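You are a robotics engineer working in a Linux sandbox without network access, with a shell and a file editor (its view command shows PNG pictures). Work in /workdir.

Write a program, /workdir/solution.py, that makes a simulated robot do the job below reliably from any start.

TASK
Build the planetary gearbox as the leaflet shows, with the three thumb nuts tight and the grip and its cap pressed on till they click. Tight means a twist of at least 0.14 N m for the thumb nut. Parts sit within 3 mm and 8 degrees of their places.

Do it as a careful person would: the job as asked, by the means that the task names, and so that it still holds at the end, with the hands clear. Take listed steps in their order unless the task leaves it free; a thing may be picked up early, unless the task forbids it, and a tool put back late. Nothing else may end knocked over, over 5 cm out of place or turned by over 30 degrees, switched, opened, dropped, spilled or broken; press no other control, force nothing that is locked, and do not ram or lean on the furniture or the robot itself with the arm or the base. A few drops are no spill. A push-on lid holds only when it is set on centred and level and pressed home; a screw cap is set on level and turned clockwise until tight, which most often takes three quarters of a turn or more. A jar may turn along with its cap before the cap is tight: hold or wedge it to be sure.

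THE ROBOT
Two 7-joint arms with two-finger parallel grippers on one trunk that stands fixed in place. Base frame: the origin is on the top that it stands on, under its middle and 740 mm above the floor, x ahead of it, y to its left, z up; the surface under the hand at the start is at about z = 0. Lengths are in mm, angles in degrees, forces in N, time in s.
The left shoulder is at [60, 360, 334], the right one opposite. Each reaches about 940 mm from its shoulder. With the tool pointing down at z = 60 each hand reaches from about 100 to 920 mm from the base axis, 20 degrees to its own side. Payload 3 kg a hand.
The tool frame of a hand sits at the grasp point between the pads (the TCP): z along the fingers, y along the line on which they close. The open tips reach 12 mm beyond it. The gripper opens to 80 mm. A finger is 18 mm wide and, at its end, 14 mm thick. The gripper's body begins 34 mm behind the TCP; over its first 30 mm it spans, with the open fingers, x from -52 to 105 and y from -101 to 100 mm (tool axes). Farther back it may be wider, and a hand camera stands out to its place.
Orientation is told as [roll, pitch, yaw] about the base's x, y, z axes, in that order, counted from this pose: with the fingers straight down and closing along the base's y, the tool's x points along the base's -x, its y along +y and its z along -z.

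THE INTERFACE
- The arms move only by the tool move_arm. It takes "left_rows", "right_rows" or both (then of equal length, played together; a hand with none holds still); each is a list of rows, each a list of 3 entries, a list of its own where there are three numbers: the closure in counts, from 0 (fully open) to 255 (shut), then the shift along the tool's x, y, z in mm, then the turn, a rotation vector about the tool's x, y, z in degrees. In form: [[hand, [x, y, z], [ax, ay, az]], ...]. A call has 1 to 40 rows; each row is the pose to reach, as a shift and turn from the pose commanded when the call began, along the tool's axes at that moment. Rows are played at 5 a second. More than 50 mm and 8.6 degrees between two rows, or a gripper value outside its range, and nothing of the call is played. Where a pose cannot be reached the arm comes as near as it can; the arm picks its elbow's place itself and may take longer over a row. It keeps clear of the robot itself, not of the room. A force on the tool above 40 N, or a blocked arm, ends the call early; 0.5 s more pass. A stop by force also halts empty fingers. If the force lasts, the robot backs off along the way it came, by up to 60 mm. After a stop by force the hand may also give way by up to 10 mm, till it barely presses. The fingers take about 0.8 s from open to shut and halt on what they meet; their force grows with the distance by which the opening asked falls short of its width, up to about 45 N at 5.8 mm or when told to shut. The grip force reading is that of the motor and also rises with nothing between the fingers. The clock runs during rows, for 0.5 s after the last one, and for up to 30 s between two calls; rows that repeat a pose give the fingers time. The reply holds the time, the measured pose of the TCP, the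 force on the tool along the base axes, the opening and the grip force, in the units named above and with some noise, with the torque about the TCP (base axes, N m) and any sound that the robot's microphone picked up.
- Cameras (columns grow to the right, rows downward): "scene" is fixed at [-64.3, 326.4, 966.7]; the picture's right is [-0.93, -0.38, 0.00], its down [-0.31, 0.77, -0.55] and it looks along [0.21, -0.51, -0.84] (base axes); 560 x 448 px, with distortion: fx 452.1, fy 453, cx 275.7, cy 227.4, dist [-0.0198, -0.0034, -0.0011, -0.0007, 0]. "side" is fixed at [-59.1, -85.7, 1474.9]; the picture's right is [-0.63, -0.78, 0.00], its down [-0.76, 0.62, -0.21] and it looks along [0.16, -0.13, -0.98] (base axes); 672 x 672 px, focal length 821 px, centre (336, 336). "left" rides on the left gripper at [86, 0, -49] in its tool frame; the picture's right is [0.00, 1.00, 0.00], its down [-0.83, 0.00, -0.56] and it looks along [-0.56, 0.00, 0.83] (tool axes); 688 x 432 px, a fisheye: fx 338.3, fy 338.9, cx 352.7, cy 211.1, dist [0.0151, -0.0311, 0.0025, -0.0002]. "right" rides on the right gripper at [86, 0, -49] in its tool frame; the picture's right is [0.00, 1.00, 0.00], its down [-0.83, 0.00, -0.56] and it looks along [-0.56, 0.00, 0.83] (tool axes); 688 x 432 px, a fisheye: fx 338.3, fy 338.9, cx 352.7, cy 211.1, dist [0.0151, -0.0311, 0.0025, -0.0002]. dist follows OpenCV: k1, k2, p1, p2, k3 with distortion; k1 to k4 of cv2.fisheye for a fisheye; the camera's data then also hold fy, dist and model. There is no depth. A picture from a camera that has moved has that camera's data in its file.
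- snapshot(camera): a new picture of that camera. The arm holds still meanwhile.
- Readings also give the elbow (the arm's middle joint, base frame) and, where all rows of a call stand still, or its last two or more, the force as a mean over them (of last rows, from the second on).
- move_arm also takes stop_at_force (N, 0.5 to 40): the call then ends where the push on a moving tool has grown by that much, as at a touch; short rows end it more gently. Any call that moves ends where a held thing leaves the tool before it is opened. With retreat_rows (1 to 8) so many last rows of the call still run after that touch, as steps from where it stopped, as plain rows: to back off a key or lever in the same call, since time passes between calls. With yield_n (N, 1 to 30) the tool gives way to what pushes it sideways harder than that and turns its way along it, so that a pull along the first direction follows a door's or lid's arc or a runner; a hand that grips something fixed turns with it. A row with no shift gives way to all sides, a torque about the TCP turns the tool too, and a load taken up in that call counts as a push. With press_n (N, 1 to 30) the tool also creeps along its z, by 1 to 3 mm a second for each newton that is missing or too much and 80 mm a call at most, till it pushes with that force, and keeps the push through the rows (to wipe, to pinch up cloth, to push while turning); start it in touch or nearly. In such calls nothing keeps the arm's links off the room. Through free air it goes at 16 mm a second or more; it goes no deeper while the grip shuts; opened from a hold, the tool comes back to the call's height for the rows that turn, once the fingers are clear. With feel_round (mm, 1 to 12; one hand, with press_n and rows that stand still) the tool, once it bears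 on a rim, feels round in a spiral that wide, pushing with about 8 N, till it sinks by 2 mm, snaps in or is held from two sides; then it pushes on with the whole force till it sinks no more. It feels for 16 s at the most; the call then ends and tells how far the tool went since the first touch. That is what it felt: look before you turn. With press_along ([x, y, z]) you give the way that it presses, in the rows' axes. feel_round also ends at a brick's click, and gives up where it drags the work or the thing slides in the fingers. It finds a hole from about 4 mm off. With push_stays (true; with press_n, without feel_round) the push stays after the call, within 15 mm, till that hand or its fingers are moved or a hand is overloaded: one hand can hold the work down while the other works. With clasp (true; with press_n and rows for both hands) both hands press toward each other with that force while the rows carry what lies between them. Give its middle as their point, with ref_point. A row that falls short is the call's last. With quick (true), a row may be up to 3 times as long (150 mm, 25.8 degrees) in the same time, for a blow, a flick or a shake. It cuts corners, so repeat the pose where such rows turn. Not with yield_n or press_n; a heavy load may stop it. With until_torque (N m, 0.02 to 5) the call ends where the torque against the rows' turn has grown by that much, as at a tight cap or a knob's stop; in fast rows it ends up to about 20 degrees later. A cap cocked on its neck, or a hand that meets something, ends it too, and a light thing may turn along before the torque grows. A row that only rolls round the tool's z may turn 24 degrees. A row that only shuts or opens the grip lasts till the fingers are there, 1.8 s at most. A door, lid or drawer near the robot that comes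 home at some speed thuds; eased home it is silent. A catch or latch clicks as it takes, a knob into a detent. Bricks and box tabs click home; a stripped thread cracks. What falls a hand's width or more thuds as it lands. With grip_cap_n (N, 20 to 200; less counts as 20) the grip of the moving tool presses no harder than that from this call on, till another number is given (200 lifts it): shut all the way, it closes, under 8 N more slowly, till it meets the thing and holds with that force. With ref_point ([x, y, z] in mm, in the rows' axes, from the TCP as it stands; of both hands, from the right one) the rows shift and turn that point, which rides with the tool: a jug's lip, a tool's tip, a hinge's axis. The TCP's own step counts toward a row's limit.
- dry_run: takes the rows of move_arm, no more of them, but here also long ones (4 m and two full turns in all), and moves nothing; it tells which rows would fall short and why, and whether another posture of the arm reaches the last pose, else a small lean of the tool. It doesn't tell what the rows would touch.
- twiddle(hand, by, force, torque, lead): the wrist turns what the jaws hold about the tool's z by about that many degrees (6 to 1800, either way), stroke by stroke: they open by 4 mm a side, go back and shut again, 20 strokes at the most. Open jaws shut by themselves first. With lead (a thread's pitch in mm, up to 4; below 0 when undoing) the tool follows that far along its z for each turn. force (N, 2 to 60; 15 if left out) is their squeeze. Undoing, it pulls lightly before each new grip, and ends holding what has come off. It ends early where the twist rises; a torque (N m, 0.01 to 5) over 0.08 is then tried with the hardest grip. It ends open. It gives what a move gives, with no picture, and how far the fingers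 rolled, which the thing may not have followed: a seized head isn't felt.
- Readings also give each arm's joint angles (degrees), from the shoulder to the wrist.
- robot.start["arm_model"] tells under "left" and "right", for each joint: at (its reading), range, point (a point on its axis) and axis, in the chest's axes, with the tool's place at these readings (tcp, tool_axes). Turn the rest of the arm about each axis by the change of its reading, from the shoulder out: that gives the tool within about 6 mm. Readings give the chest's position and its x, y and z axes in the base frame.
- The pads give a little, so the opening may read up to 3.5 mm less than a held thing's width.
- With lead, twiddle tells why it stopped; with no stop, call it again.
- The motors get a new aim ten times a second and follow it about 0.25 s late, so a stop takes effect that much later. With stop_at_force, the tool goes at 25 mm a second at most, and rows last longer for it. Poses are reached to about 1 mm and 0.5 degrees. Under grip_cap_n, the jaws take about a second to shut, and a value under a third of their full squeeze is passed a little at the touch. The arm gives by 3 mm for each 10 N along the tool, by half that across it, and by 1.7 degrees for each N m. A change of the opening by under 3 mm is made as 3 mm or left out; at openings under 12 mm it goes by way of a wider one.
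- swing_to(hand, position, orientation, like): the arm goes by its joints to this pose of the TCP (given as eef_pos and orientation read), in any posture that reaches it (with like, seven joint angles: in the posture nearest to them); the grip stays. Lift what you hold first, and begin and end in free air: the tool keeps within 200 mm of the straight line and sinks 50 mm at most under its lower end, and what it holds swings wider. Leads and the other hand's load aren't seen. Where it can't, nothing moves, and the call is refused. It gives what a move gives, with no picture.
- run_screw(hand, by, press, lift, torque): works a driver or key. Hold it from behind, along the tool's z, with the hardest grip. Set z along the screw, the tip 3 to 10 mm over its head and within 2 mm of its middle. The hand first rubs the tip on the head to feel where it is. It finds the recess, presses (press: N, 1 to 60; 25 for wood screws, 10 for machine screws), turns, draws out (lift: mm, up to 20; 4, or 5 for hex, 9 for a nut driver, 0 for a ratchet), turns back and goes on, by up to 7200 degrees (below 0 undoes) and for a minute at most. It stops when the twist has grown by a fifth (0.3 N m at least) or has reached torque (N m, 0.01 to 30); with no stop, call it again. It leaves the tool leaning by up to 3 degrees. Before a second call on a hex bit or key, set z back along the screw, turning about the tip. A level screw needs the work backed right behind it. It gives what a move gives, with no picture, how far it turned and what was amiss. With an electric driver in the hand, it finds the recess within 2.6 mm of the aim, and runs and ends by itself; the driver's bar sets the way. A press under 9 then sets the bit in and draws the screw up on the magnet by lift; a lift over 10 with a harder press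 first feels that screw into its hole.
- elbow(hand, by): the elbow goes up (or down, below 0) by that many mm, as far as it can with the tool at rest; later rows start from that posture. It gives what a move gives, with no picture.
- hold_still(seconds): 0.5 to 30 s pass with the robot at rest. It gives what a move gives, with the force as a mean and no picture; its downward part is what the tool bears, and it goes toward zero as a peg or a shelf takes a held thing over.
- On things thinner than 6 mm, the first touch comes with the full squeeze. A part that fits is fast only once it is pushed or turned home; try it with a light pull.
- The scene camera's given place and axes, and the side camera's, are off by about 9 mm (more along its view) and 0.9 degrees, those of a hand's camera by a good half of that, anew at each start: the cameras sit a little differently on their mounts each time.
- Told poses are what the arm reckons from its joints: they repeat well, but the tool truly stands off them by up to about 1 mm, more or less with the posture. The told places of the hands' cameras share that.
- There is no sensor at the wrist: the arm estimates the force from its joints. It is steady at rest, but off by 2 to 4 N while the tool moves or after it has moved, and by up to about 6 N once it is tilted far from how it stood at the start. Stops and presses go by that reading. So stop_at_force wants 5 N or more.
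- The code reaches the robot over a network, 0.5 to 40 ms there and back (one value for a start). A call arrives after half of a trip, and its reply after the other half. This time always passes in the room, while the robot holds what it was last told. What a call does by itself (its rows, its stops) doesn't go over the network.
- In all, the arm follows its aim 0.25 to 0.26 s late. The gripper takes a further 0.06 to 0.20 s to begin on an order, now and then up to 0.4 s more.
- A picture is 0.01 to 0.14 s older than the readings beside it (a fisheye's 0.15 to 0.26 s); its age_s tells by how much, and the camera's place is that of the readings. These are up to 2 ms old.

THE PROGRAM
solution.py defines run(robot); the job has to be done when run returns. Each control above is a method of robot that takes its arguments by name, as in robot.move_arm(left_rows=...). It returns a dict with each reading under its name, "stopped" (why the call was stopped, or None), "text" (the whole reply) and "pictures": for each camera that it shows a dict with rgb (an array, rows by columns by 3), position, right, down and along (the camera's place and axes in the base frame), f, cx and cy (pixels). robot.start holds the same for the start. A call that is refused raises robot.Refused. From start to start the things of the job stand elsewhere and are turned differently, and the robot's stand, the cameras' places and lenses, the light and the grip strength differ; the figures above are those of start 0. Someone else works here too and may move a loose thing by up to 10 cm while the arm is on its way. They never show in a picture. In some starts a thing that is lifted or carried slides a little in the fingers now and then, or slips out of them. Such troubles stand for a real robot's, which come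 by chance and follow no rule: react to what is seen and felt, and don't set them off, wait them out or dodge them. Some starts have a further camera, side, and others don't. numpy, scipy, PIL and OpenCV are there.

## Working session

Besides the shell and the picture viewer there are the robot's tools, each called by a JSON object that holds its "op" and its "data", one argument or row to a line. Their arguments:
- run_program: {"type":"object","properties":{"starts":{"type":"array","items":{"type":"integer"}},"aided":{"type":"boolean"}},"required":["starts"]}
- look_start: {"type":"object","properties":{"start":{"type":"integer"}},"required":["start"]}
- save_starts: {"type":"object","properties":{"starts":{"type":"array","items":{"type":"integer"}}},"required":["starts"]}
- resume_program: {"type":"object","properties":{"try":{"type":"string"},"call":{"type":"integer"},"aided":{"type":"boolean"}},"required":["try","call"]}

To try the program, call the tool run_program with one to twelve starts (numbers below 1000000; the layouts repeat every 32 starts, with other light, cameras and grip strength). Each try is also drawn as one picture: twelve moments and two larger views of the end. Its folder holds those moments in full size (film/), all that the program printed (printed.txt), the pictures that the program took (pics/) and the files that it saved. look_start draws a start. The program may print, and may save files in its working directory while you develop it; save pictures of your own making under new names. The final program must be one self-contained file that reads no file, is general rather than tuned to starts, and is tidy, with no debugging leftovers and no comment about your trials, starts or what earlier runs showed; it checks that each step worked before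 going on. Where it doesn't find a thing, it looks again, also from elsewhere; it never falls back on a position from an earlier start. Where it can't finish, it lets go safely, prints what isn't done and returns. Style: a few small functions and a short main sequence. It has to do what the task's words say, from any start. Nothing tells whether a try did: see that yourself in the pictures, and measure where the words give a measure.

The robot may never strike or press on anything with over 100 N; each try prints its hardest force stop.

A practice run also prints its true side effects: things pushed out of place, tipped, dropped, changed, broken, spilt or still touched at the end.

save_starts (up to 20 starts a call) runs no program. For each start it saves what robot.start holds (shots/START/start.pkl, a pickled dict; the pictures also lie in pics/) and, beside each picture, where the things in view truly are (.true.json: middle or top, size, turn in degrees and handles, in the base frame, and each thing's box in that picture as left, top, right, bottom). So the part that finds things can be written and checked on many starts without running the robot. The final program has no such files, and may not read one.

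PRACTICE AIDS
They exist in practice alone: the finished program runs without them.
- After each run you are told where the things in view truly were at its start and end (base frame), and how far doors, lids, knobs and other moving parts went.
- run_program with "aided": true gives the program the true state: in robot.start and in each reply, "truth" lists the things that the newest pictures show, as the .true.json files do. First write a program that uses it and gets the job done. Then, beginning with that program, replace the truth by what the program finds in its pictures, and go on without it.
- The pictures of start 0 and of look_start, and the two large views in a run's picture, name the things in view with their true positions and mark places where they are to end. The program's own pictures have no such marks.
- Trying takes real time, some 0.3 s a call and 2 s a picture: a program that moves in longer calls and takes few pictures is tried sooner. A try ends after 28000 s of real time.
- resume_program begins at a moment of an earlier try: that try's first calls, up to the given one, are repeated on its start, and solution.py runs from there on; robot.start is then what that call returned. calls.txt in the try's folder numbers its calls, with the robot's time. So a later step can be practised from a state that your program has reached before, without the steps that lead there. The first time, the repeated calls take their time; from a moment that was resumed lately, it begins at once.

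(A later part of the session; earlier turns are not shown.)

```bash
cd /workdir/dev; cat s6_work.py
```

```text
# ---------------------------------------------------------------- picking up and putting down

LEANS = np.array([-36, -30, -24, -15, 0, 15, 30, 42, 48, 54, 60])
STEEP_LEANS = np.array([-33, -30, -27, 42, 45, 48, 51, 54])
WIDE_OPEN = 80
DETOUR = 11  # the cost of putting a part down to take it anew


@dataclass(eq=False)
class Grasp:
    cost: float
    arm: Arm
    part: Part
    hold: np.ndarray       # the tool's pose in the part's frame
    width: float           # what the fingers span
    opening: float
    posture: np.ndarray    # above the part
    suits: bool            # whether the part can go straight into its seat when held like this


def leaning(hold, lean):
    """The hold tipped about the line between the pads, with the fingertips as low as they were."""
    angle = np.radians(abs(lean))
    return hold @ frame((6 - 6 * np.cos(angle) - 9 * np.sin(angle)) * UP) @ about(6 * UP, (0, lean, 0))


def lean_cost(lean):
    return np.maximum(lean / 15, -lean / 8)


def landing(kind, held):
    """How best to stand a part that is held like this on the table: the cost, and the tool's pose over the origin."""
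    leans = np.arange(-48, 70, 3)
    tools = np.array([tool_pose((0, 0, 0), 0, lean) for lean in leans])
    parts, balls = tools @ held, placed(np.vstack([HAND, fingers(kind.width)]), tools)
    touch = -(kind.hull @ parts[:, 2, :3].T + parts[:, 2, 3]).min(0)
    drop = np.maximum((balls[..., 3] - balls[..., 2]).max(1) + 1 - touch, 0)
    costs = tilt_of(parts) / 4 + drop
    best = np.argmin(costs + lean_cost(leans))
    return costs[best], frame([*-parts[best, :2, 3], touch[best] + drop[best]]) @ tools[best]


def pinches(part):
    """Holds across a level line through a tipped part, about which the hand can turn it upright."""
    kind = part.kind
    lines = [(carry(pose, [*hold[:2, 3], kind.waist]), pose[:3, :3] @ hold[:3, 1])
             for pose in turned(part.pose, 120 if kind is BRIDGE else 10) for hold in kind.holds[:1 + (kind is BRIDGE)]]
    least = min(abs(line[2]) for _, line in lines)
    return [np.linalg.inv(part.pose) @ tool_pose([*middle[:2], max(middle[2] + 5, 15.5)], bearing_of(line) - 90)
            for middle, line in lines if abs(line[2]) < least + 0.05]


def grasps(bench, part, arm, choices, width, opening, suits=False):
    """The handiest grasp of these choices (hold, cost), in a list; an empty one if none can be made."""
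    bench.mind(but=part)
    goals, costs = [part.pose @ hold for hold, _ in choices], [cost + 0.5 * arm.is_parked for _, cost in choices]
    return [Grasp(cost, arm, part, choices[number][0], width, opening, posture, suits)
            for cost, number, posture in (arm.options(goals, opening, part.kind.lift, costs)[:1] if goals else [])]


def all_round(choices, period):
    return [(hold, cost) for first, cost in choices for hold in turned(np.eye(4), period) @ first]


def detours(bench, part):
    """Grasps after which the part is stood on the table again: leaning ones, for a small part even with only one finger
    reaching in, and for a tipped part those that bring it nearest to upright."""
    def leans(holds, angles=LEANS):
        holds = [(leaning(hold, lean), lean_cost(lean)) for hold in holds for lean in angles]
        return [(hold, cost + landing(kind, np.linalg.inv(hold))[0]) for hold, cost in holds]

    kind = part.kind
    ways = [(all_round(leans(kind.holds), kind.period), kind.width, kind.width + 12)]
    if part.askew:
        width = kind.width if kind in (RING, BRIDGE) else 2 * kind.radius
        ways = ways[:int(tilt_of(part.pose) < 30)] + [(leans(pinches(part)), width, width + 12 + 6 * (kind is BRIDGE))]
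    if kind in (NUT, CAP):
        choices = ways[-1][0] if part.askew else all_round(leans(kind.holds, STEEP_LEANS), 3)
        shifts = [frame((0, side * ((WIDE_OPEN - kind.width) / 2 - 2.5), 0)) for side in (-1, 1)]
        ways.append(([(hold @ shift, cost + 2) for hold, cost in choices for shift in shifts], kind.width, WIDE_OPEN))
    return [grasp for way in ways for arm in bench.arms for grasp in grasps(bench, part, arm, *way)]


def plan_grasp(bench, parts, seat):
    """The best grasp of one of these parts: one that suits the seat, unless a detour is much handier."""
    kind, found, seating = seat.kind, [], {}
    for arm in bench.arms:
        bench.mind(building=True)
        goals = turned(arm.base @ seat.release, kind.period)
        choices = [(hold, 1.5 * cost + (hold - kind.holds[0])[2, 3]) for hold in kind.holds
                   for cost, _, _ in arm.options(goals @ hold, kind.width + 8, seat.lift)[:1]]
        seating[arm] = min([cost for _, cost in choices], default=np.inf)
        found += [grasp for part in parts if not part.askew
                  for grasp in grasps(bench, part, arm, all_round(choices, kind.period), kind.width, kind.width + 12, True)]
    bench.builder = min(seating, key=seating.get)
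    extra = DETOUR + seating[bench.builder]
    if all(grasp.cost > extra + 2 for grasp in found):
        found += [grasp for part in parts for grasp in detours(bench, part)]
    if not found:
        raise Trouble(f"no hand can take the {kind.name}")
    return min(found, key=lambda grasp: grasp.cost + (0 if grasp.suits else extra))


def approach(bench, seat):
    """Brings a hand over a loose part for this seat; returns the grasp, set right by a picture from there, and that."""
    kind = seat.kind
    for _ in range(16):
        grasp = plan_grasp(bench, bench.find(kind), seat)
        arm, planned = grasp.arm, grasp.part
        bench.mind()
        arm.grip(grasp.opening)
        if not arm.try_above(planned.pose @ grasp.hold, grasp.posture):
            continue
        view = arm.look()
        if planned.askew:
            return grasp, view
        bench.loose.remove(planned)
        for part in bench.notice(view, planned.place):
            if part.kind is kind and length(part.place - planned.place) < 6:
                part.pose = min(turned(part.pose, kind.period), key=lambda pose: length(pose[:3, 0] - planned.pose[:3, 0]))
                grasp.part, goal = part, part.pose @ grasp.hold
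                bench.mind(but=part)
                if (arm.hand_gaps(goal[None], grasp.opening) > LEAST_GAPS).all() and arm.can_follow(arm.way_down(goal)):
                    return grasp, view
                arm.shunned.append(grasp.posture)
        if kind in bench.missing():
            bench.stray = planned
    raise Trouble(f"no hand gets at the {kind.name}")


def pick_up(bench, seat):
    """Takes a part for this seat and lifts it; returns the grasp."""
    grasp, view = approach(bench, seat)
    arm, part, goal = grasp.arm, grasp.part, grasp.part.pose @ grasp.hold
    kind = RACE if part.kind is BEARING and tilt_of(part.pose) > 45 else part.kind
    bench.loose.remove(part)
    bench.stray = part
    turning, pivot = 5 * (kind.trials > 1 or part.askew), frame(part.pose[:3, 3])
    arm.follow(arm.way_down(goal, max(part.heights.max() + 18 - goal[2, 3], 10)))
    arm.check_arrival()
    if arm.feel(goal, 4, 10):
        arm.shunned.append(grasp.posture)
        raise Trouble(f"the fingers met something beside the {kind.name}")
    pose, shares = fit([bench.rest_of(view, kind) for view in (view, arm.look())], kind, part.pose,
                       [5, 5, 1, 0, 0, turning], pivot=pivot)
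    if shares[1] < 0.3 and (arm.pose @ arm.mount)[2, 3] > 30:  # from lower down, other things may hide it
        raise Trouble(f"the {kind.name} is not between the fingers")
    held = np.linalg.inv(arm.pose) @ (pose if shares[1] >= 0.3 else part.pose)
    if grasp.opening == WIDE_OPEN:
        held[1, 3] = 0
    arm.grip(0)
    if not -4.5 < arm.opening - grasp.width < (9 if kind is BRIDGE and part.askew else 2):  # its feet are wider
        arm.grip(grasp.opening)
        arm.shunned.append(grasp.posture)
        raise Trouble(f"the fingers did not close on the {kind.name}")
    view = bench.rest_of(arm.look(), kind)
    pose, shares = fit([view], kind, view.tool @ held, [1, 1, 0, 0, 0, turning], pivot=pivot)
    arm.held, bench.stray = Part(part.kind, np.linalg.inv(view.tool) @ pose, shares[0]), None
    if kind is BEARING:
        arm.go(frame(7 * UP) @ arm.aim)  # straight off its peg
    arm.retreat()
    return grasp


def see_hold(bench, arm):
    """Takes a picture and notes how far the held part has slid and turned in the fingers."""
    kind = arm.held.kind
    view = bench.plain(arm.look(), kind)
    pose, _ = fit([view], kind, view.tool @ arm.held.pose, [0, 0, 5, 0, 0, 0], (20, 10, 4))
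    pose, shares = fit([view], kind, pose, [0, 0, 5, 0, 0, 3 * (kind.trials > 1)], (3, 2))
    if shares[0] < 0.5 * arm.held.score:
        raise Trouble(f"the {kind.name} has tipped in the fingers")
    arm.held.pose = np.linalg.inv(view.tool) @ pose


def room_at(bench, places, kind):
    """How much room a part would have at these places, counting the wide berth that a hand needs round the robot."""
    balls = np.c_[places, np.full(len(places), kind.radius)]
    robot = np.array([(0, 0, 0, 130)] + [(*arm.shoulder[:2], 0, 210) for arm in bench.arms])
    return np.minimum.reduce([drum_gaps(balls, bench.room.drums * [1, 1, 1, 9]), ball_gaps(balls, robot),
                              bench.room.leaflet_gaps(places) - kind.radius - 40, 630 - abs(places[:, 1] - bench.base[1, 3])])


def put_down(bench, arm):
    """Stands the held part, as upright as may be, on a free patch of the table that is easy to get at."""
    kind, (_, tool) = arm.held.kind, landing(arm.held.kind, arm.held.pose)
    for _ in range(4):
        bench.mind()
        places = table_grid((330, 0), 200, 500)[::12, ::12].reshape(-1, 3)
        places = places[(length(places[:, :2] - arm.shoulder[:2]) < 650) & (places[:, 0] + kind.radius < 500)]
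        awkward = np.maximum(abs(length(places[:, :2] - bench.builder.shoulder[:2]) - 480) - 130, 0)
        costs = length(places - arm.pose[:3, 3]) / 100 + awkward / 12 \
            - np.minimum(room_at(bench, places, kind), 105 - kind.radius) / 8
        poses, costs = zip(*[(pose, costs[k]) for k in np.argsort(costs)[:15] for pose in turned(frame(places[k]), 30)])
        spot = poses[arm.go_above(np.array(poses) @ tool, arm.opening + 12, kind.lift, costs)]
        bench.notice(arm.look().without([Part(kind, arm.pose @ arm.held.pose)]), spot[:2, 3], 100)
        if room_at(bench, spot[None, :3, 3], kind) > 10:
            break
    if not arm.feel(frame(6 * UP) @ spot @ tool, 3, 10):
        arm.feel(frame(-UP) @ spot @ tool, 1, 6)
    bench.stray = Part(kind, spot)
    arm.let_go(arm.opening + 12)


def free_hands(bench):
    """Lifts the hands out of what they were at, and stands on the table what they still hold."""
    for arm in bench.arms:
        if arm.has_lost:
            bench.stray, arm.held = Part(arm.held.kind, arm.pose @ arm.held.pose), None
        arm.retreat()
        if arm.held:
            put_down(bench, arm)


# ---------------------------------------------------------------- building in

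NUDGES = [(0, 0, 0)] + [(*polar(1.5, angle)[:2], (-1) ** k) for k, angle in enumerate((0, 180, 60, 240, 120, 300))]
ATTEMPTS = 16
THREAD_LEAD, TIGHT = 1.25, 0.22
PUSHES = [(1, 30), (1, 40), (3, 40), (5, 40)]  # the length of the rows, and the force at which they end


def lower(arm, seat, pose):
    """Lowers the held part into its seat; where it is held up, tries again a little to the side.

    A bearing need only get on to its pin: it slides down that by itself.
    """
    kind, hold = seat.kind, np.linalg.inv(arm.held.pose)
    beyond, leeway, force = (0, max(seat.entry - 4 - pose[2, 3], 2.5), 22) if kind is BEARING else (2.5, 2.5, 12)
    arm.go(frame((seat.entry + 6 - pose[2, 3]) * UP) @ pose @ hold)
    for x, y, turn in NUDGES:
        goal = pose @ frame((x, y, 0), np.degrees(1.5 * turn / kind.radius) * (kind.trials > 1) * UP) @ hold
        if x or y:
            arm.feel(frame(3 * UP) @ arm.aim, 3, 30)
            arm.feel(frame((arm.aim[2, 3] - goal[2, 3]) * UP) @ goal, 3, 30)
        if arm.aim[2, 3] < goal[2, 3] + 4 or not arm.feel(frame(3 * UP) @ goal, 3, force):
            arm.feel(frame(-beyond * UP) @ goal, 1, force - 4)
        if arm.pose[2, 3] < goal[2, 3] + leeway:
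            return
    raise Trouble(f"the {kind.name} does not go into its place")


def insert(bench, arm, seat):
    """Carries the held part over its seat, takes aim, lowers it and lets go."""
    kind = seat.kind
    if kind in (RING, BRIDGE):
        see_hold(bench, arm)
    bench.mind(building=True)
    poses = turned(arm.base @ seat.release, kind.period)
    pose = poses[arm.go_above(poses @ np.linalg.inv(arm.held.pose), kind.width + 8, seat.lift)]
    see_hold(bench, arm)
    lower(arm, seat, pose)
    bench.stray = Part(kind, pose)
    arm.let_go(kind.width + 8)


def look_at_seat(bench, arm, seat):
    """Looks at a seat from up to three sides; returns how high the part sits in it, or None if it doesn't."""
    kind, pose = seat.kind, arm.base @ seat.pose
    highest = seat.short * (kind is not BEARING)
    costs = np.maximum(-polar(1, SIGHTS[:, 0]) @ seat.pose[:3, 3], 0) / 10 * (kind is NUT)  # no sun gear behind a nut
    for view in bench.close_ups([arm], carry(pose, kind.waist * UP), costs=costs):
        seen, shares = fit([bench.plain(view, kind)], kind, frame(highest / 2 * UP) @ pose,
                           [0.5, 0.5, 5, 0, 0, 5 * (kind.trials > 1)], (10, 5, 2))
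        off = seen[:3, 3] - pose[:3, 3]
        if shares[0] > 0.4 and length(off[:2]) < (1.8 if kind is RING else 3) and -2.5 < off[2] < highest + 3.5:
            return off[2]
    return None


def over_seat(arm, seat, height):
    """The tool's pose that high over a seat, upright and turned as it is."""
    return tool_pose((arm.base @ seat.pose)[:3, 3] + height * UP, bearing_of(-arm.aim[:3, 0]))


def tighten(bench, arm, seat, rise):
    """Spins a nut down its post and twists it; tells whether it got tight."""
    arm.grip(NUT.width + 8)
    for height in np.maximum(rise + 15.5 - np.arange(5) * 3.5, 17):
        if arm.feel(over_seat(arm, seat, height), 5, 12):
            raise Trouble("the fingers met something beside a thumb nut")
        stopped = arm.call("twiddle", hand=arm.side, by=1800, lead=THREAD_LEAD, torque=TIGHT)
        arm.aim, arm.closure = arm.pose, int(255 * (1 - arm.opening / 80))
        if "torque" in (stopped or ""):
            arm.retreat()
            if (look_at_seat(bench, arm, seat) or 0) > 3.5:
                raise Trouble("a thumb nut binds before it is down")
            return True
    return False


def press_home(arm, seat):
    """Presses on the part with the shut fingertips, harder each time; tells whether it clicked."""
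    top = over_seat(arm, seat, seat.kind.height + 12)
    arm.grip(0)
    for step, force in PUSHES:
        arm.go(frame(6 * UP) @ top)
        arm.feel(frame(-18 * UP) @ top, step, force)
        if "snap" in arm.sounds:
            return True
    return False


def finish(bench, arm, seat):
    """Tells whether the part is in its seat, after making it fast there if it is one that needs that."""
    rise = look_at_seat(bench, arm, seat)
    done = rise is not None
    if done and seat.kind is NUT:
        done = tighten(bench, arm, seat, rise)
    elif done and seat.kind in (GRIP, CAP):
        done = press_home(arm, seat)
    arm.retreat()
    return done


def build(bench, seat):
    """Brings a part into this seat."""
    for arm in bench.arms:
        arm.shunned, arm.sounds = [], ""
    for _ in range(ATTEMPTS):
        if bench.vain_hunts > 2:
            break
        try:
            free_hands(bench)
            if bench.stray and length(bench.stray.place - (bench.base @ seat.pose)[:2, 3]) < 25 and finish(bench, arm, seat):
                bench.built, bench.stray = bench.built + [seat], None
                return
            grasp = pick_up(bench, seat)
            arm = grasp.arm
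            if grasp.suits:
                insert(bench, arm, seat)
        except Trouble as trouble:
            print(f"Trying again, since {trouble}.")
    raise Trouble(f"the {seat.kind.name} could not be brought to its place")


def withdraw(bench):
    """Lets go safely and takes the hands out of the way."""
    for step in (free_hands, free_hands, Bench.park, Bench.park):
        with contextlib.suppress(Trouble):
            step(bench)


def run(robot):
    bench = Bench(robot)
    try:
        bench.survey()
        for seat in SEATS:
            build(bench, seat)
        print("The gearbox is built.")
    except Trouble as trouble:
        print(f"Stopped, since {trouble}. Not done:", ", ".join(seat.kind.name for seat in SEATS[len(bench.built):]))
    withdraw(bench)
```

```bash
cd /workdir/dev; cat devlib.py ol.py
```

```text
import pickle, time, inspect, traceback
np.set_printoptions(suppress=True,precision=2,linewidth=250)
LIMIT=1800;LOG=[];OUT=open('out.txt','w',buffering=1);STATE={'truth':{}}
_print=print
def say(*a): _print(*a,file=OUT)
def print(*a): say('PRINT',*a); _print(f'#{STATE["n"]}',*[str(x)[:110] for x in a])
def six(T): return np.r_[T[:3,3],Rotation.from_matrix(T[:3,:3]).as_rotvec(degrees=True)]
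def save(): pickle.dump(LOG,open('log.pkl','wb'))
def show(side,r,tag=''):
    g=lambda n:r[side+'_'+n]
    ex={k:v for k,v in r.items() if not k.startswith(('left','right','chest')) and k not in('text','pictures','clock','truth','arm_model') and not k.startswith(('stopped ','stops so')) and v}
    say(f'#{STATE.get("n")} {side[0]} {tag} t{r["clock"]}',g('eef_pos'),g('orientation'),'F',g('wrist_force'),'Mz',g('moment')[2],'w',g('grip_width'),str(ex).replace("; the commanded pose now lies on the row's line, as far along as the tool got",'').replace('the force on the tool changed by as much as was asked','FORCE')[:400] if ex else '')
class Spy:
    def __init__(s,robot): s._r=robot; STATE['n']=0; STATE['start']=robot.start
    def __getattr__(s,name):
        f=getattr(s._r,name)
        if name in('start','Refused'): return f
        def call(**k):
            STATE['n']+=1
            if STATE['n']>LIMIT: raise SystemError('call limit')
            try: r=f(**k)
            except s._r.Refused as e: STATE['n']-=1; say(f'#{STATE["n"]} REFUSED',name,str(e)[:150]); raise
            if name=='snapshot': STATE['pic']=r['pictures'][k['camera']];STATE['truth']=r.get('truth')
            elif name=='dry_run':
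                if 'fall short' in r['text']: say(f'#{STATE["n"]} dry',r['text'][:200].replace('\n',' '))
            else:
                opts={a:b for a,b in k.items() if not a.endswith('rows') and a not in('like','position','orientation','hand','seconds')}
                side=k.get('hand') or ('left' if 'left_rows' in k else 'right')
                if name!='hold_still' or r.get('heard') or r.get('stopped'):
                    who=[x.function for x in inspect.stack(0)[1:9] if x.function not in('call','follow','go','feel','hop','swing','try_above','go_above','<module>','_look','look')][:1]
                    show(side,r,name[:5]+' '+' '.join(who+[f'{x}={y}' for x,y in opts.items()]))
                    if name=='twiddle': say('      TEXT',[l for l in r['text'].split('\n') if not l.startswith(('left','right','chest','clock'))])
            return r
        return call
_look=Arm.look
def look(s):
    try: return _look(s)
    finally:
        LOG.append(dict(tag=inspect.stack(0)[1].function,n=STATE['n'],cam=s.side,pic={k:v for k,v in STATE['pic'].items() if k!='rgb'},mount=s.mount,base=s.base,truth=STATE.get('truth'),read={k:v for k,v in s.reading.items() if k not in('pictures','text')}));say(f'#{STATE["n"]} picture {len(LOG)-1} {LOG[-1]["tag"]} q',s.posture.round().astype(int))
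Arm.look=look
_fit=fit
def fit(views,kind,pose,slack,*a,**k):
    p,q=_fit(views,kind,pose,slack,*a,**k);who=[f.function for f in inspect.stack(0)[1:3]]
    if who[0]!='locate':
        say('   fit',who[0],kind.name,'at',p[:3,3],'yaw %.1f'%bearing_of(p[:3,0]),'tilt',np.degrees(p[:2,2]),'moved',p[:3,3]-pose[:3,3],'in tool',carry(np.linalg.inv(views[-1].tool),p[:3,3]),'share',q)
        if LOG: LOG[-1].setdefault('fits',[]).append((kind.name,p))
    return p,q
_plan=plan_grasp
def plan_grasp(*a):
    g=_plan(*a);T=g.part.pose@g.hold
    say('PLAN',g.part.kind.name,g.part.pose[:3,3],'%.2f'%g.part.score,g.arm.side,'cost %.1f'%g.cost,'lean %.0f'%np.degrees(np.arcsin(T[2,0])),'open',g.opening,'suits',g.suits);return g
plan_grasp.__name__='plan_grasp'
_examine=examine
def examine(views,kind,point):
    p=_examine(views,kind,point);T=[t for t in STATE.get('truth') or [] if length(np.array(t['centre'][:2])-p.place)<45]
    say('EXAMINE',kind.name,carry(p.pose,kind.height/2*UP),'tilt %.0f'%tilt_of(p.pose),'score %.2f'%p.score,'low %.1f'%p.heights.min(),'TRUE',[(t['name'],t['centre'],t.get('tilt')) for t in T]);return p
def report(bench):
    for a in bench.arms: say(a.side,'mount',six(np.linalg.inv(MOUNT)@a.mount),'base',six(a.base))
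    say('leaflet',six(bench.room.leaflet))
    for p in bench.loose: say(p.kind.name,p.pose[:3,3],'%.2f %.0f'%(p.score,p.distance))
KINDS={k.name:k for k in COUNTS}
def checkpoint(bench,tag):
    P=lambda ps:[(p.kind.name,p.pose,p.score,p.distance) for p in ps]
    d=dict(n=STATE['n'],start={k:v for k,v in STATE['start'].items() if k!='pictures'},base=bench.base,loose=P(bench.loose),built=len(bench.built),pegs=bench.pegs,room=dict(vars(bench.room)),
        arms=[{k:({a:b for a,b in v.items() if a!='pictures'} if k=='reading' else v) for k,v in vars(a).items() if k in('reading','aim','closure','hover','mount','base','random')} for a in bench.arms])
    pickle.dump(d,open(f'ck_{STATE["n"]}.pkl','wb')); say('CHECKPOINT',STATE['n'],tag)
def restore(robot,path):
    d=pickle.load(open(path,'rb'))
    class R:
        start=d['start']
        def __getattr__(s,n): return getattr(robot,n)
    b=_Bench(Spy(R()));STATE['n']=d['n']
    P=lambda ps:[Part(KINDS[n],*r) for n,*r in ps]
    b.base,b.loose,b.built,b.pegs=d['base'],P(d['loose']),SEATS[:d['built']],d['pegs'];vars(b.room).update(d['room'])
    for a,x in zip(b.arms,d['arms']): vars(a).update(x)
    return b
_Bench=Bench;RESUME=None;UNTIL=99
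def run(robot):
    bench=restore(robot,RESUME) if RESUME else Bench(Spy(robot))
    try:
        if not RESUME: bench.survey();report(bench)
        for seat in SEATS[len(bench.built):UNTIL]:
            checkpoint(bench,f'seat {len(bench.built)} {seat.kind.name}');build(bench,seat)
        print('built')
    except Trouble as trouble: print(f'Stopped, since {trouble}. Built {len(bench.built)}')
    except Exception: print('CRASH');say(traceback.format_exc())
    finally: save()
    STATE['n']-=100*(STATE['n']>LIMIT)
    try: withdraw(bench)
    finally: save()
# offline helpers
exec(open('/workdir/dev/plan.py').read().split("if __"+"name__")[0])
import glob,re
from mont import mont
KINDS={k.name:k for k in COUNTS}
def load(path):
    d=pickle.load(open(path,'rb'));r=Rb();r.start=d['start'];b=Bench(r)
    P=lambda ps:[Part(KINDS[n],*r) for n,*r in ps]
    b.base,b.loose,b.built,b.pegs=d['base'],P(d['loose']),SEATS[:d['built']],d['pegs'];vars(b.room).update(d['room'])
    for a,x in zip(b.arms,d['arms']): vars(a).update(x)
    return b
def cks(run): return sorted(glob.glob(f'/workdir/runs/{run}/ck_*.pkl'),key=lambda f:int(re.findall(r'ck_(\d+)',f)[0]))
def logs(run):
    L=pickle.load(open(f'/workdir/runs/{run}/log.pkl','rb'))
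    F=sorted([f for f in glob.glob(f'/workdir/runs/{run}/pics/*.png') if not f.split('/')[-1].startswith('000_')],key=lambda f:int(f.split('/')[-1].split('_')[0]))
    if L and 'rgb' not in L[0]['pic']:
        for l,f in zip(L[::-1],F[::-1]): l['file']=f
    return L
def mkview(l):
    s=l['cam'];T=tool_pose(l['read'][s+'_eef_pos'],*l['read'][s+'_orientation'][::-1])
    return View(dict(l['pic'],rgb=cv2.imread(l['file'])[...,::-1]) if 'file' in l else l['pic'],T,l['mount'],l['read'].get(s+'_grip_width',80))
_v=open('/workdir/dev/vis.py').read(); exec(_v[_v.index('def bgr'):])
```

```bash
cd /workdir/runs/034_start208; grep -n "PRINT\|PLAN cap\|CHECKPOINT" out.txt | tail -30; awk '/CHECKPOINT.*cap/{f=1} f' out.txt | head -70 | cut -c1-260
```

```text
90:CHECKPOINT 117 seat 0 bearing
121:CHECKPOINT 150 seat 1 bearing
150:CHECKPOINT 181 seat 2 bearing
180:CHECKPOINT 213 seat 3 bearing
253:CHECKPOINT 297 seat 4 sun gear
282:CHECKPOINT 328 seat 5 planet gear
291:PRINT Trying again, since the planet gear is not between the fingers.
342:CHECKPOINT 386 seat 6 planet gear
370:CHECKPOINT 416 seat 7 planet gear
448:CHECKPOINT 495 seat 8 ring gear
476:CHECKPOINT 524 seat 9 bridge
506:CHECKPOINT 555 seat 10 thumb nut
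546:CHECKPOINT 595 seat 11 thumb nut
587:CHECKPOINT 636 seat 12 thumb nut
633:CHECKPOINT 682 seat 13 grip
712:CHECKPOINT 762 seat 14 cap
713:PLAN cap [ 171.87 -367.52    0.  ] 0.87 left cost 19.7 lean -33 open 80 suits False
724:PRINT Trying again, since the picture does not show the table.
1150:PRINT Trying again, since no cap is to be seen.
1535:PRINT Trying again, since no cap is to be seen.
1658:PRINT CRASH
CHECKPOINT 762 seat 14 cap
PLAN cap [ 171.87 -367.52    0.  ] 0.87 left cost 19.7 lean -33 open 80 suits False
#763 l move_ grip t1391.5 [342.4, -203.6, 143.8] [0.1, -0.6, -59.7] F [0.9, 0.0, 0.1] Mz -0.28 w 80.0 
#764 l swing approach t1393.4 [259.2, -308.5, 98.4] [-11.0, -8.2, -112.9] F [2.1, 0.8, 1.3] Mz -0.02 w 80.0 
#765 l swing approach t1395.3 [199.9, -386.4, 88.4] [0.1, -33.1, -162.1] F [1.6, -0.1, 0.3] Mz 0.04 w 80.0 
#768 picture 131 approach q [ 52  62  32  70   6  54 -97]
#770 l move_ pick_up t1399.0 [190.7, -391.9, 32.9] [0.1, -33.1, -162.0] F [1.6, 0.8, 1.1] Mz -0.03 w 80.0 
#771 l move_ pick_up stop_at_force=10 t1400.3 [183.0, -393.8, 18.4] [0.1, -33.1, -161.9] F [1.3, 0.0, 1.9] Mz -0.12 w 80.0 
#773 picture 132 pick_up q [ 55  71  31  64   5  50 -98]
   fit pick_up cap at [ 170.82 -369.41   -0.59] yaw 0.0 tilt [0. 0.] moved [-0.88  0.03 -0.59] in tool [  7.04 -26.97  17.91] share [0.93 0.22]
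#774 l move_ grip t1403.1 [183.0, -393.8, 18.3] [0.1, -33.1, -161.9] F [1.4, 0.1, 2.1] Mz -0.11 w 20.8 
#776 picture 133 pick_up q [ 55  71  31  64   5  50 -98]
PRINT Trying again, since the picture does not show the table.
#777 l move_ retreat t1405.7 [199.6, -388.2, 88.5] [0.1, -33.0, -161.9] F [-0.1, 0.2, 1.1] Mz -0.13 w 20.8 
#778 l swing close_ups t1407.2 [216.4, -377.2, 126.8] [-3.2, -21.8, -159.7] F [-1.1, -0.4, 2.5] Mz -0.21 w 20.8 
#778 REFUSED swing_to it found no way there; nothing moved
#780 l move_ close_ups t1416.5 [224.9, -350.1, 186.3] [-1.5, -3.0, -152.8] F [1.0, 0.5, 0.7] Mz -0.2 w 20.8 
#780 REFUSED swing_to it found no way there; nothing moved
#781 dry left hand would fall short: row 4, 5, 6, 7, 8, 9, 10, 11, 12, 13, 14, 15, 16, 17, 18, 19, 20, 21, 22, 23, 24, 25, 26, 27, 28, 29, 30, 31, 32, 33, 34 (row 4: the arm would meet the other arm; short by 
#781 REFUSED swing_to it found no way there; nothing moved
#782 dry left hand would fall short: row 12, 13, 14, 15, 16, 17, 18, 19, 20, 21, 22, 23, 24, 25, 26, 27, 28, 29, 30 (row 12: the arm would meet the other arm; short by 3.0 mm and 1.0 degrees; another posture o
#782 REFUSED swing_to it found no way there; nothing moved
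#784 l move_ close_ups t1425.5 [232.4, -366.5, 147.0] [-4.3, -3.4, 179.9] F [0.7, 2.1, 1.7] Mz -0.1 w 20.8 
#784 REFUSED swing_to it found no way there; nothing moved
#785 dry left hand would fall short: row 1, 2, 3, 4, 5, 6, 7, 8, 9, 10, 11, 12, 13, 14, 15, 16, 17, 18, 19, 20, 21, 22, 23, 24, 25, 26, 27, 28, 29, 30, 31, 32, 33, 34, 35, 36, 37, 38, 39, 40 (row 1: the arm wo
#786 l swing close_ups t1426.7 [251.6, -360.4, 192.2] [-4.2, -3.4, 179.9] F [-0.5, -0.8, 0.5] Mz -0.22 w 20.8 
#786 REFUSED swing_to it found no way there; nothing moved
#788 l move_ close_ups t1435.2 [230.0, -300.4, 181.7] [-5.6, 2.1, -159.5] F [2.1, -2.1, 1.4] Mz -0.11 w 20.8 
#788 REFUSED swing_to it found no way there; nothing moved
#789 dry left hand would fall short: row 7, 8, 9, 10, 11, 12, 13, 14, 15, 16, 17, 18, 19, 20, 21, 22, 23, 24, 25, 26, 27, 28, 29, 30, 31, 32, 33, 34 (row 7: the arm would meet the other arm; short by 5.0 mm an
#790 l swing close_ups t1437.4 [240.9, -342.3, 103.2] [-10.7, -8.1, 165.0] F [-0.8, 1.1, 1.8] Mz -0.06 w 20.8 
#790 REFUSED swing_to it found no way there; nothing moved
#791 dry left hand would fall short: row 19, 20, 21, 22, 23, 24, 25, 26, 27, 28, 29, 30, 31, 32, 33, 34, 35, 36, 37, 38, 39, 40 (row 19: the arm would meet the other arm; short by 6.0 mm and 2.0 degrees; no cl
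#792 l swing close_ups t1438.6 [239.1, -332.4, 139.5] [-10.6, -7.5, 166.1] F [0.7, 0.8, 1.2] Mz -0.11 w 20.8 
#792 REFUSED swing_to it found no way there; nothing moved
#794 l move_ close_ups t1447.9 [224.0, -331.6, 175.8] [-6.0, -0.4, -170.9] F [-0.9, 0.3, 1.3] Mz -0.13 w 20.8 
#794 REFUSED swing_to it found no way there; nothing moved
#795 dry left hand would fall short: row 1, 2, 3, 4, 5, 6, 7, 8, 9, 10, 11, 12, 13, 14, 15, 16, 17, 18, 19, 20, 21, 22, 23, 24, 25, 26, 27, 28, 29, 30, 31, 32, 33, 34, 35, 36 (row 1: the arm would meet the oth
#796 l swing outlook t1450.5 [512.8, -28.9, 358.5] [3.0, 31.5, -91.7] F [0.2, -1.4, 1.6] Mz -0.15 w 20.8 
#797 l swing outlook t1453.4 [423.0, 359.5, 656.8] [-0.1, -0.1, 0.0] F [-0.8, 0.6, 3.1] Mz -0.15 w 20.8 
#798 r swing outlook t1455.9 [391.9, -219.3, 331.6] [0.0, 34.0, 15.1] F [-0.1, 0.9, -0.4] Mz -0.01 w 57.3 
#801 picture 134 outlook q [ 20 -10   1 128   3  96   5]
#802 r swing close_ups t1459.3 [176.0, -288.0, 73.0] [0.0, 49.2, 30.1] F [0.8, 1.0, 1.2] Mz -0.03 w 57.3 
#805 picture 135 close_ups q [ 24   4   7 169   0  57   1]
#806 r swing close_ups t1461.2 [176.3, -287.8, 73.1] [0.0, 49.2, 30.1] F [0.7, 0.9, 1.2] Mz -0.03 w 57.3 
#809 picture 136 close_ups q [ 24   4   7 169   0  57   1]
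#810 r swing close_ups t1463.1 [176.3, -287.8, 73.1] [0.0, 49.2, 30.1] F [0.8, 0.9, 1.2] Mz -0.03 w 57.3 
#813 picture 137 close_ups q [ 24   4   7 169   0  57   1]
   fit examine cap at [ 134.62 -303.58  117.87] yaw -20.5 tilt [48.99 22.55] moved [ 1.82  4.17 -1.26] in tool [62.62  7.26  4.04] share [0.03 0.04 0.04]
   fit examine cap at [ 145.73 -296.5   113.13] yaw -9.5 tilt [-38.25 -36.94] moved [0.69 3.03 0.22] in tool [50.43  7.8  -2.83] share [0.01 0.04 0.03]
   fit examine cap at [ 138.92 -303.64   15.  ] yaw -13.4 tilt [-0. -0.] moved [-0.  0.  0.] in tool [-17.66   5.04  68.46] share [0. 0. 0.]
   fit examine cap at [ 138.92 -303.64    0.  ] yaw -13.4 tilt [0. 0.] moved [-0.  0.  0.] in tool [-29.01   5.04  78.26] share [0. 0. 0.]
EXAMINE cap [ 138.92 -303.64    7.5 ] tilt 180 score 0.00 low 0.6 TRUE []
#814 r swing close_ups t1468.6 [433.9, -256.8, 307.3] [-0.8, 24.7, 14.8] F [0.1, 0.8, -0.4] Mz -0.01 w 57.3 
#815 r swing close_ups t1470.5 [421.3, -360.1, 657.5] [0.1, -0.1, 0.1] F [0.4, 1.1, 1.0] Mz -0.11 w 57.3 
#816 l swing close_ups t1472.3 [548.2, -18.2, 433.1] [0.0, -0.2, -75.0] F [0.3, 1.1, 1.6] Mz -0.01 w 20.8 
#816 REFUSED swing_to it found no way there; nothing moved
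#818 l move_ close_ups t1482.3 [238.4, -326.6, 99.6] [-0.1, 0.1, -149.9] F [0.4, 0.1, 2.4] Mz -0.15 w 20.8 
#821 picture 138 close_ups q [ 49  51  34  86 -33  54 -57]
#822 l swing close_ups t1484.8 [267.0, -324.9, 87.7] [-1.3, -5.9, -140.2] F [-0.5, -0.1, 1.5] Mz -0.12 w 20.8 
#823 l swing close_ups t1486.7 [266.7, -325.6, 103.0] [-6.1, -2.6, -85.4] F [-0.1, 1.7, 1.8] Mz -0.09 w 20.8 
#824 l swing close_ups t1488.6 [267.3, -328.5, 123.6] [-7.3, 3.7, -30.4] F [-1.5, -1.2, 1.0] Mz -0.23 w 20.8 
#824 REFUSED swing_to it found no way there; nothing moved
#826 l move_ close_ups t1497.2 [242.1, -327.5, 99.9] [-0.1, 0.1, -30.2] F [-0.4, 0.4, 2.9] Mz -0.1 w 20.8 
#829 picture 139 close_ups q [ 51  50  31  86 -30  53  61]
#830 l swing close_ups t1501.2 [279.6, -323.6, 141.8] [-0.1, -2.0, -25.4] F [-0.9, 0.5, -0.6] Mz -0.23 w 20.8 
#831 l swing close_ups t1503.5 [273.5, -320.6, 136.6] [1.6, -0.3, -92.8] F [0.1, 0.4, 1.1] Mz -0.04 w 20.8 
#832 l swing close_ups t1505.8 [268.8, -318.2, 131.7] [-0.2, 1.7, -160.5] F [-0.2, 0.4, 0.6] Mz 0.02 w 20.8 
#833 l swing close_ups t1508.0 [263.6, -315.9, 127.5] [-2.1, 0.2, 131.9] F [0.0, 0.0, 2.1] Mz -0.07 w 20.8 
#834 l swing close_ups t1510.3 [258.7, -312.9, 123.5] [-0.6, -2.5, 64.6] F [0.4, -1.4, -0.1] Mz -0.05 w 20.8 
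```

```bash
cd /workdir/runs/034_start192; grep -n "EXAMINE\|PLAN\|PRINT\|mount" out.txt | head -40 | cut -c1-260
```

```text
73:right mount [ 1.5  -3.28  1.67 -0.19  0.38 -0.46] base [ 340.64 -199.41   -1.78    0.      0.      0.2 ]
74:left mount [-1.54 -0.4   0.63  0.01 -0.44  0.4 ] base [ 340.09 -199.78   -0.39    0.      0.      0.13]
92:PLAN bearing [ 339.83 -406.3    15.  ] 0.73 right cost 2.4 lean 15 open 34 suits False
127:EXAMINE bearing [346.12 148.44   2.33] tilt 3 score 0.95 low -1.7 TRUE [('skate bearing', [346.0, 148.0, 4.0], 0)]
128:PLAN bearing [346.24 148.58  -1.16] 0.95 right cost 0.5 lean 0 open 34 suits False
162:EXAMINE bearing [369.89 195.9    1.87] tilt 3 score 0.96 low -2.1 TRUE [('skate bearing', [370.0, 195.0, 4.0], 0)]
163:PLAN bearing [369.97 196.04  -1.63] 0.96 right cost 0.6 lean -0 open 34 suits False
197:EXAMINE bearing [370.17 195.76   2.06] tilt 3 score 0.98 low -1.9 TRUE [('skate bearing', [370.0, 195.0, 4.0], 0)]
198:PLAN bearing [370.26 195.89  -1.44] 0.98 right cost 0.6 lean -0 open 34 suits False
232:EXAMINE bearing [369.04 194.7    1.86] tilt 3 score 0.94 low -2.2 TRUE [('skate bearing', [369.0, 194.0, 4.0], 0)]
233:PLAN bearing [369.15 194.82  -1.64] 0.94 right cost 0.5 lean -0 open 34 suits False
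242:PRINT Trying again, since the bearing is not between the fingers.
258:EXAMINE bearing [316.53 162.23   2.21] tilt 3 score 0.94 low -1.8 TRUE [('skate bearing', [316.0, 162.0, 4.0], 0)]
259:PLAN bearing [316.61 162.36  -1.29] 0.94 right cost 0.6 lean 0 open 34 suits False
293:EXAMINE bearing [370.21 195.55   2.08] tilt 3 score 0.95 low -2.0 TRUE [('skate bearing', [370.0, 195.0, 4.0], 0)]
294:PLAN bearing [370.32 195.68  -1.42] 0.95 right cost 0.5 lean 0 open 34 suits False
328:EXAMINE bearing [369.88 195.15   2.1 ] tilt 3 score 0.94 low -1.9 TRUE [('skate bearing', [370.0, 194.0, 4.0], 0)]
329:PLAN bearing [369.98 195.29  -1.39] 0.94 right cost 0.5 lean -0 open 34 suits False
363:EXAMINE bearing [369.83 196.01   1.87] tilt 3 score 0.95 low -2.1 TRUE [('skate bearing', [370.0, 195.0, 4.0], 0)]
364:PLAN bearing [369.93 196.13  -1.62] 0.95 right cost 0.5 lean 0 open 34 suits False
398:EXAMINE bearing [369.72 195.46   2.08] tilt 3 score 0.96 low -2.0 TRUE [('skate bearing', [370.0, 195.0, 4.0], 0)]
399:PLAN bearing [369.84 195.59  -1.41] 0.96 right cost 0.5 lean 0 open 34 suits False
433:EXAMINE bearing [370.18 195.82   2.1 ] tilt 3 score 0.95 low -1.9 TRUE [('skate bearing', [370.0, 195.0, 4.0], 0)]
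434:PLAN bearing [370.29 195.95  -1.4 ] 0.95 right cost 0.5 lean 0 open 34 suits False
468:EXAMINE bearing [370.03 195.54   1.91] tilt 3 score 0.93 low -2.2 TRUE [('skate bearing', [370.0, 195.0, 4.0], 0)]
469:PLAN bearing [370.14 195.7   -1.59] 0.93 right cost 0.5 lean 0 open 34 suits False
503:EXAMINE bearing [369.33 194.82   1.95] tilt 2 score 0.98 low -2.0 TRUE [('skate bearing', [369.0, 194.0, 4.0], 0)]
504:PLAN bearing [369.41 194.94  -1.55] 0.98 right cost 0.6 lean -0 open 34 suits False
538:EXAMINE bearing [370.3  195.78   2.13] tilt 3 score 0.96 low -2.0 TRUE [('skate bearing', [370.0, 195.0, 4.0], 0)]
539:PLAN bearing [370.42 195.93  -1.36] 0.96 right cost 0.5 lean 0 open 34 suits False
573:EXAMINE bearing [369.5  195.24   2.15] tilt 2 score 0.96 low -1.8 TRUE [('skate bearing', [369.0, 194.0, 4.0], 0)]
574:PLAN bearing [369.6  195.36  -1.35] 0.96 right cost 0.6 lean -0 open 34 suits False
608:EXAMINE bearing [369.8  195.64   2.  ] tilt 3 score 0.97 low -2.1 TRUE [('skate bearing', [370.0, 195.0, 4.0], 0)]
609:PLAN bearing [369.91 195.79  -1.49] 0.97 right cost 0.5 lean -0 open 34 suits False
623:PRINT Stopped, since the bearing could not be brought to its place. Built 0
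```

```bash
cd /workdir/runs; grep -h "^right mount\|^left mount" 030_*/out.txt 034_*/out.txt | sed 's/\[ */[/g' | awk '{print $1, $3,$4,$5, "| z", $12}' | column -c 200; ls
```

```text
003_start0
004_start23
005_start23
006_start23
007_start23
008_start23
009_start37
009_start39
009_start47
009_start48
009_start53
009_start63
010_start23
010_start39
010_start47
010_start48
010_start53
010_start63
011_start2
011_start23
012_start2
012_start23
013_start23
014_start64
014_start67
014_start68
014_start69
014_start70
014_start74
014_start76
014_start80
014_start83
014_start85
014_start88
014_start93
015_start23
016_start23
017_start23
018_start101
018_start103
018_start115
018_start119
018_start127
018_start96
019_start33
019_start40
019_start54
020_start128
020_start133
020_start135
020_start138
020_start144
020_start149
020_start154
020_start159
021_start103
021_start127
021_start128
021_start133
021_start135
021_start138
021_start144
021_start147
021_start159
022_start159
023_start159
024_start159
025_start127
025_start159
026_start159
027_start159
028_start135
028_start144
028_start149
028_start159
029_start144
030_start193
030_start194
030_start195
030_start196
030_start198
030_start200
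030_start201
030_start203
030_start204
030_start205
030_start206
030_start207
031_start208
031_start209
031_start210
031_start211
031_start212
031_start213
031_start214
031_start215
031_start216
031_start217
031_start218
031_start219
032_start214
032_start215
032_start216
032_start217
033_start214
033_start215
033_start217
034_start192
034_start195
034_start197
034_start199
034_start202
034_start208
034_start215
034_start216
034_start220
034_start221
034_start222
034_start223
bash: column: command not found
```

```bash
cd /workdir/runs/034_start192; sed -n 88,130p out.txt | cut -c1-240; sed -n 232,244p out.txt | cut -c1-240
```

```text
thumb nut [139.62   5.51   0.  ] 0.86 315
bridge [469.38  64.76   0.  ] 0.93 373
thumb nut [210.48 236.31   0.  ] 1.00 400
CHECKPOINT 118 seat 0 bearing
PLAN bearing [ 339.83 -406.3    15.  ] 0.73 right cost 2.4 lean 15 open 34 suits False
#119 r move_ grip t141.4 [422.0, -359.9, 656.7] [0.0, 0.0, 0.2] F [-0.8, -0.9, 1.1] Mz 0.07 w 33.6 
#120 l swing approach t143.5 [422.2, 360.4, 656.9] [0.1, -0.3, -0.3] F [0.9, 0.6, 2.5] Mz 0.06 w 80.1 
#121 r swing approach t145.2 [498.3, -402.5, 356.3] [-3.5, 7.6, 4.4] F [0.2, -0.6, 0.9] Mz 0.0 w 33.6 
#122 r swing approach t147.0 [349.6, -404.0, 100.4] [0.1, 15.1, 14.9] F [-0.3, -1.5, 1.0] Mz 0.06 w 33.6 
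#125 picture 25 approach q [ -3  -6  -4 166 -11  34 -12]
#127 r move_ pick_up t151.0 [343.8, -404.4, 40.6] [0.1, 15.1, 14.9] F [-0.5, -0.7, 1.7] Mz 0.01 w 33.6 
#128 r move_ pick_up stop_at_force=10 t152.1 [341.6, -404.6, 30.3] [0.1, 15.1, 14.9] F [-0.1, -0.3, 0.2] Mz 0.1 w 33.6 
#130 picture 26 pick_up q [ -7  11  -2 165 -18  19  -7]
   fit pick_up bearing at [ 340.51 -404.97   13.32] yaw 0.0 tilt [0. 0.] moved [ 0.7   0.23 -1.68] in tool [-3.49 -0.04 16.85] share [1.   0.97]
#131 r move_ grip t154.8 [341.5, -404.7, 30.5] [0.1, 15.1, 14.9] F [-0.2, -0.4, 0.3] Mz 0.1 w 20.2 
#133 picture 27 pick_up q [ -7  11  -2 165 -18  19  -7]
   fit pick_up bearing at [ 340.55 -405.08   13.32] yaw 0.0 tilt [-0.  0.] moved [ 0.04 -0.11  0.  ] in tool [-3.49 -0.15 16.85] share [0.97]
#134 r move_ pick_up t156.6 [341.1, -404.8, 37.7] [0.1, 15.1, 14.9] F [-0.1, -0.1, -0.4] Mz -0.05 w 20.2 
#135 r move_ retreat t158.1 [348.7, -402.6, 100.6] [0.1, 15.1, 14.9] F [-0.2, -0.3, 0.6] Mz 0.04 w 20.2 
#136 r swing put_down t163.6 [351.1, 155.9, 87.0] [-0.1, 14.8, 59.9] F [-0.7, -0.1, 1.0] Mz 0.02 w 20.2 
#139 picture 28 put_down q [ 59  35   2 105  -1  56   1]
#140 r move_ put_down stop_at_force=10 t170.6 [346.5, 149.0, 23.5] [-0.1, 14.8, 59.9] F [0.0, 0.4, -0.2] Mz -0.07 w 20.2 
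#141 r move_ put_down stop_at_force=6 t172.7 [346.5, 149.0, 15.9] [-0.1, 14.8, 59.9] F [-0.5, -0.8, 0.4] Mz -0.01 w 20.2 
#142 r move_ grip t174.0 [346.5, 148.9, 15.8] [-0.1, 14.8, 59.9] F [-0.6, -0.6, 0.6] Mz -0.01 w 32.2 
#143 r move_ retreat t175.5 [350.0, 155.8, 86.9] [-0.1, 14.8, 59.9] F [-0.6, -0.6, 1.1] Mz 0.08 w 32.2 
#144 r swing close_ups t178.2 [310.5, 86.4, 182.3] [-0.2, 0.2, 60.0] F [-0.2, -0.2, 0.0] Mz -0.02 w 32.2 
#147 picture 29 close_ups q [ 60   7   0 134   0  39   1]
#148 r swing close_ups t181.9 [346.8, 150.2, 99.8] [-0.2, 0.5, 60.1] F [-0.2, -1.4, 0.5] Mz 0.0 w 32.2 
#151 picture 30 close_ups q [ 60  27   1 119  -1  34   1]
#152 r swing close_ups t185.1 [344.4, 148.6, 97.5] [0.1, 0.6, 105.3] F [-1.3, -0.4, 1.3] Mz 0.02 w 32.2 
#153 r swing close_ups t186.7 [344.2, 148.8, 100.4] [0.0, 0.0, 150.1] F [-1.2, -1.2, 0.4] Mz -0.01 w 32.2 
#156 picture 31 close_ups q [ 42  28  19 120 -15  35 -79]
#157 r swing close_ups t190.3 [344.0, 147.1, 97.1] [0.2, 0.3, 90.0] F [-1.5, 0.5, 1.7] Mz 0.11 w 32.2 
#158 r swing close_ups t192.3 [345.5, 146.4, 96.6] [-0.1, 0.6, 29.7] F [-1.4, 0.5, 0.7] Mz 0.12 w 32.2 
#159 r swing close_ups t194.3 [348.0, 147.0, 99.8] [0.1, 0.3, -30.3] F [-0.8, 0.1, 2.3] Mz 0.11 w 32.2 
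#162 picture 32 close_ups q [ 60  26   0 120   1  34  90]
   fit examine bearing at [346.24 148.58  -1.16] yaw -15.5 tilt [-1.93 -2.29] moved [ 0.07 -0.14 -1.37] in tool [  1.79   0.31 100.87] share [0.93 0.99 0.93]
   fit examine bearing at [344.36 151.62  15.  ] yaw 1.4 tilt [0. 0.] moved [-1.24  3.65  0.  ] in tool [ 5.02  2.01 84.73] share [0.09 0.13 0.06]
   fit examine bearing at [345.97 148.03   0.  ] yaw -18.5 tilt [0. 0.] moved [0.36 0.06 0.  ] in tool [ 1.75 -0.3  99.71] share [0.8  0.95 0.64]
EXAMINE bearing [346.12 148.44   2.33] tilt 3 score 0.95 low -1.7 TRUE [('skate bearing', [346.0, 148.0, 4.0], 0)]
PLAN bearing [346.24 148.58  -1.16] 0.95 right cost 0.5 lean 0 open 34 suits False
#163 r move_ grip t210.6 [348.0, 147.0, 99.7] [0.1, 0.3, -30.2] F [-0.7, 0.1, 2.2] Mz 0.11 w 32.2 
#164 r swing approach t212.2 [346.7, 147.4, 92.0] [0.0, 0.4, 7.4] F [-0.5, 0.3, 1.9] Mz -0.02 w 32.2 
EXAMINE bearing [369.04 194.7    1.86] tilt 3 score 0.94 low -2.2 TRUE [('skate bearing', [369.0, 194.0, 4.0], 0)]
PLAN bearing [369.15 194.82  -1.64] 0.94 right cost 0.5 lean -0 open 34 suits False
#289 r move_ grip t397.7 [369.2, 191.3, 99.6] [-0.2, 0.1, -30.1] F [-0.1, -0.5, 1.2] Mz -0.04 w 32.8 
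#290 r swing approach t399.3 [369.2, 193.4, 93.1] [-0.2, 0.1, 7.8] F [-0.8, -0.6, 1.8] Mz -0.06 w 32.8 
#291 r swing approach t400.9 [368.9, 194.4, 85.5] [0.1, -0.1, 45.2] F [-0.7, -0.7, 1.5] Mz -0.16 w 32.8 
#294 picture 57 approach q [ 60  35   1 108  -1  37  16]
#295 r move_ pick_up t403.4 [369.2, 195.0, 25.1] [0.1, -0.1, 45.1] F [-0.7, 0.6, 1.5] Mz 0.02 w 32.8 
#296 r move_ pick_up stop_at_force=10 t404.5 [368.9, 195.0, 15.1] [0.1, -0.1, 45.1] F [-1.1, 0.5, 1.9] Mz 0.09 w 32.8 
#298 picture 58 pick_up q [ 60  43   1 105  -1  31  17]
   fit pick_up bearing at [369.   194.42  -1.07] yaw 16.4 tilt [-1.71 -2.14] moved [-0.15 -0.41  0.57] in tool [ 0.37 -0.51 16.36] share [1. 0.]
PRINT Trying again, since the bearing is not between the fingers.
#299 r move_ retreat t407.2 [368.7, 194.4, 85.7] [0.1, -0.1, 45.1] F [-1.2, -0.1, 1.0] Mz 0.0 w 32.8 
#300 r swing close_ups t409.6 [333.8, 133.7, 182.2] [-0.1, 0.2, 60.1] F [-0.3, 0.9, 1.7] Mz -0.18 w 32.8 
```

```bash
cd /workdir/runs; grep -h "^right mount\|^left mount" 030_*/out.txt 034_*/out.txt | tr -d '[]' | awk '{printf "%s/%s  ", $12,$5} END{print ""}'
```

```text
-0.44/-1.73  0.32/-7.14  -1.93/1.65  0.21/-5.01  -0.66/13.83  -0.62/1.09  -0.54/-2.45  -0.27/5.92  -0.53/0.19  -1.19/-5.56  -1.06/-1.55  -0.23/-12.16  -0.89/-9.26  -0.89/-0.55  -0.59/-0.77  0.04/9.73  -1.01/-5.96  -0.48/3.77  -0.77/0.08  -0.61/5.86  -1.08/3.69  -0.7/-6.41  -0.97/-2.13  -0.89/-0.05  -1.78/1.67  -0.39/0.63  -0.32/13.63  -0.07/0.57  0.03/4.66  -0.2/6.55  -1.21/-11.13  -0.9/-5.87  -0.49/2.39  -0.59/1.56  -0.37/3.47  -0.81/3.96  -0.19/7.51  -0.57/-5.17  -0.54/3.81  0.03/11.48  -1.19/-10.43  0.2/-1.07  -0.71/-3.67  -0.93/-7.11  -1.07/1.95  -0.48/7.21  -0.95/-5.66  -0.61/1.14  
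```

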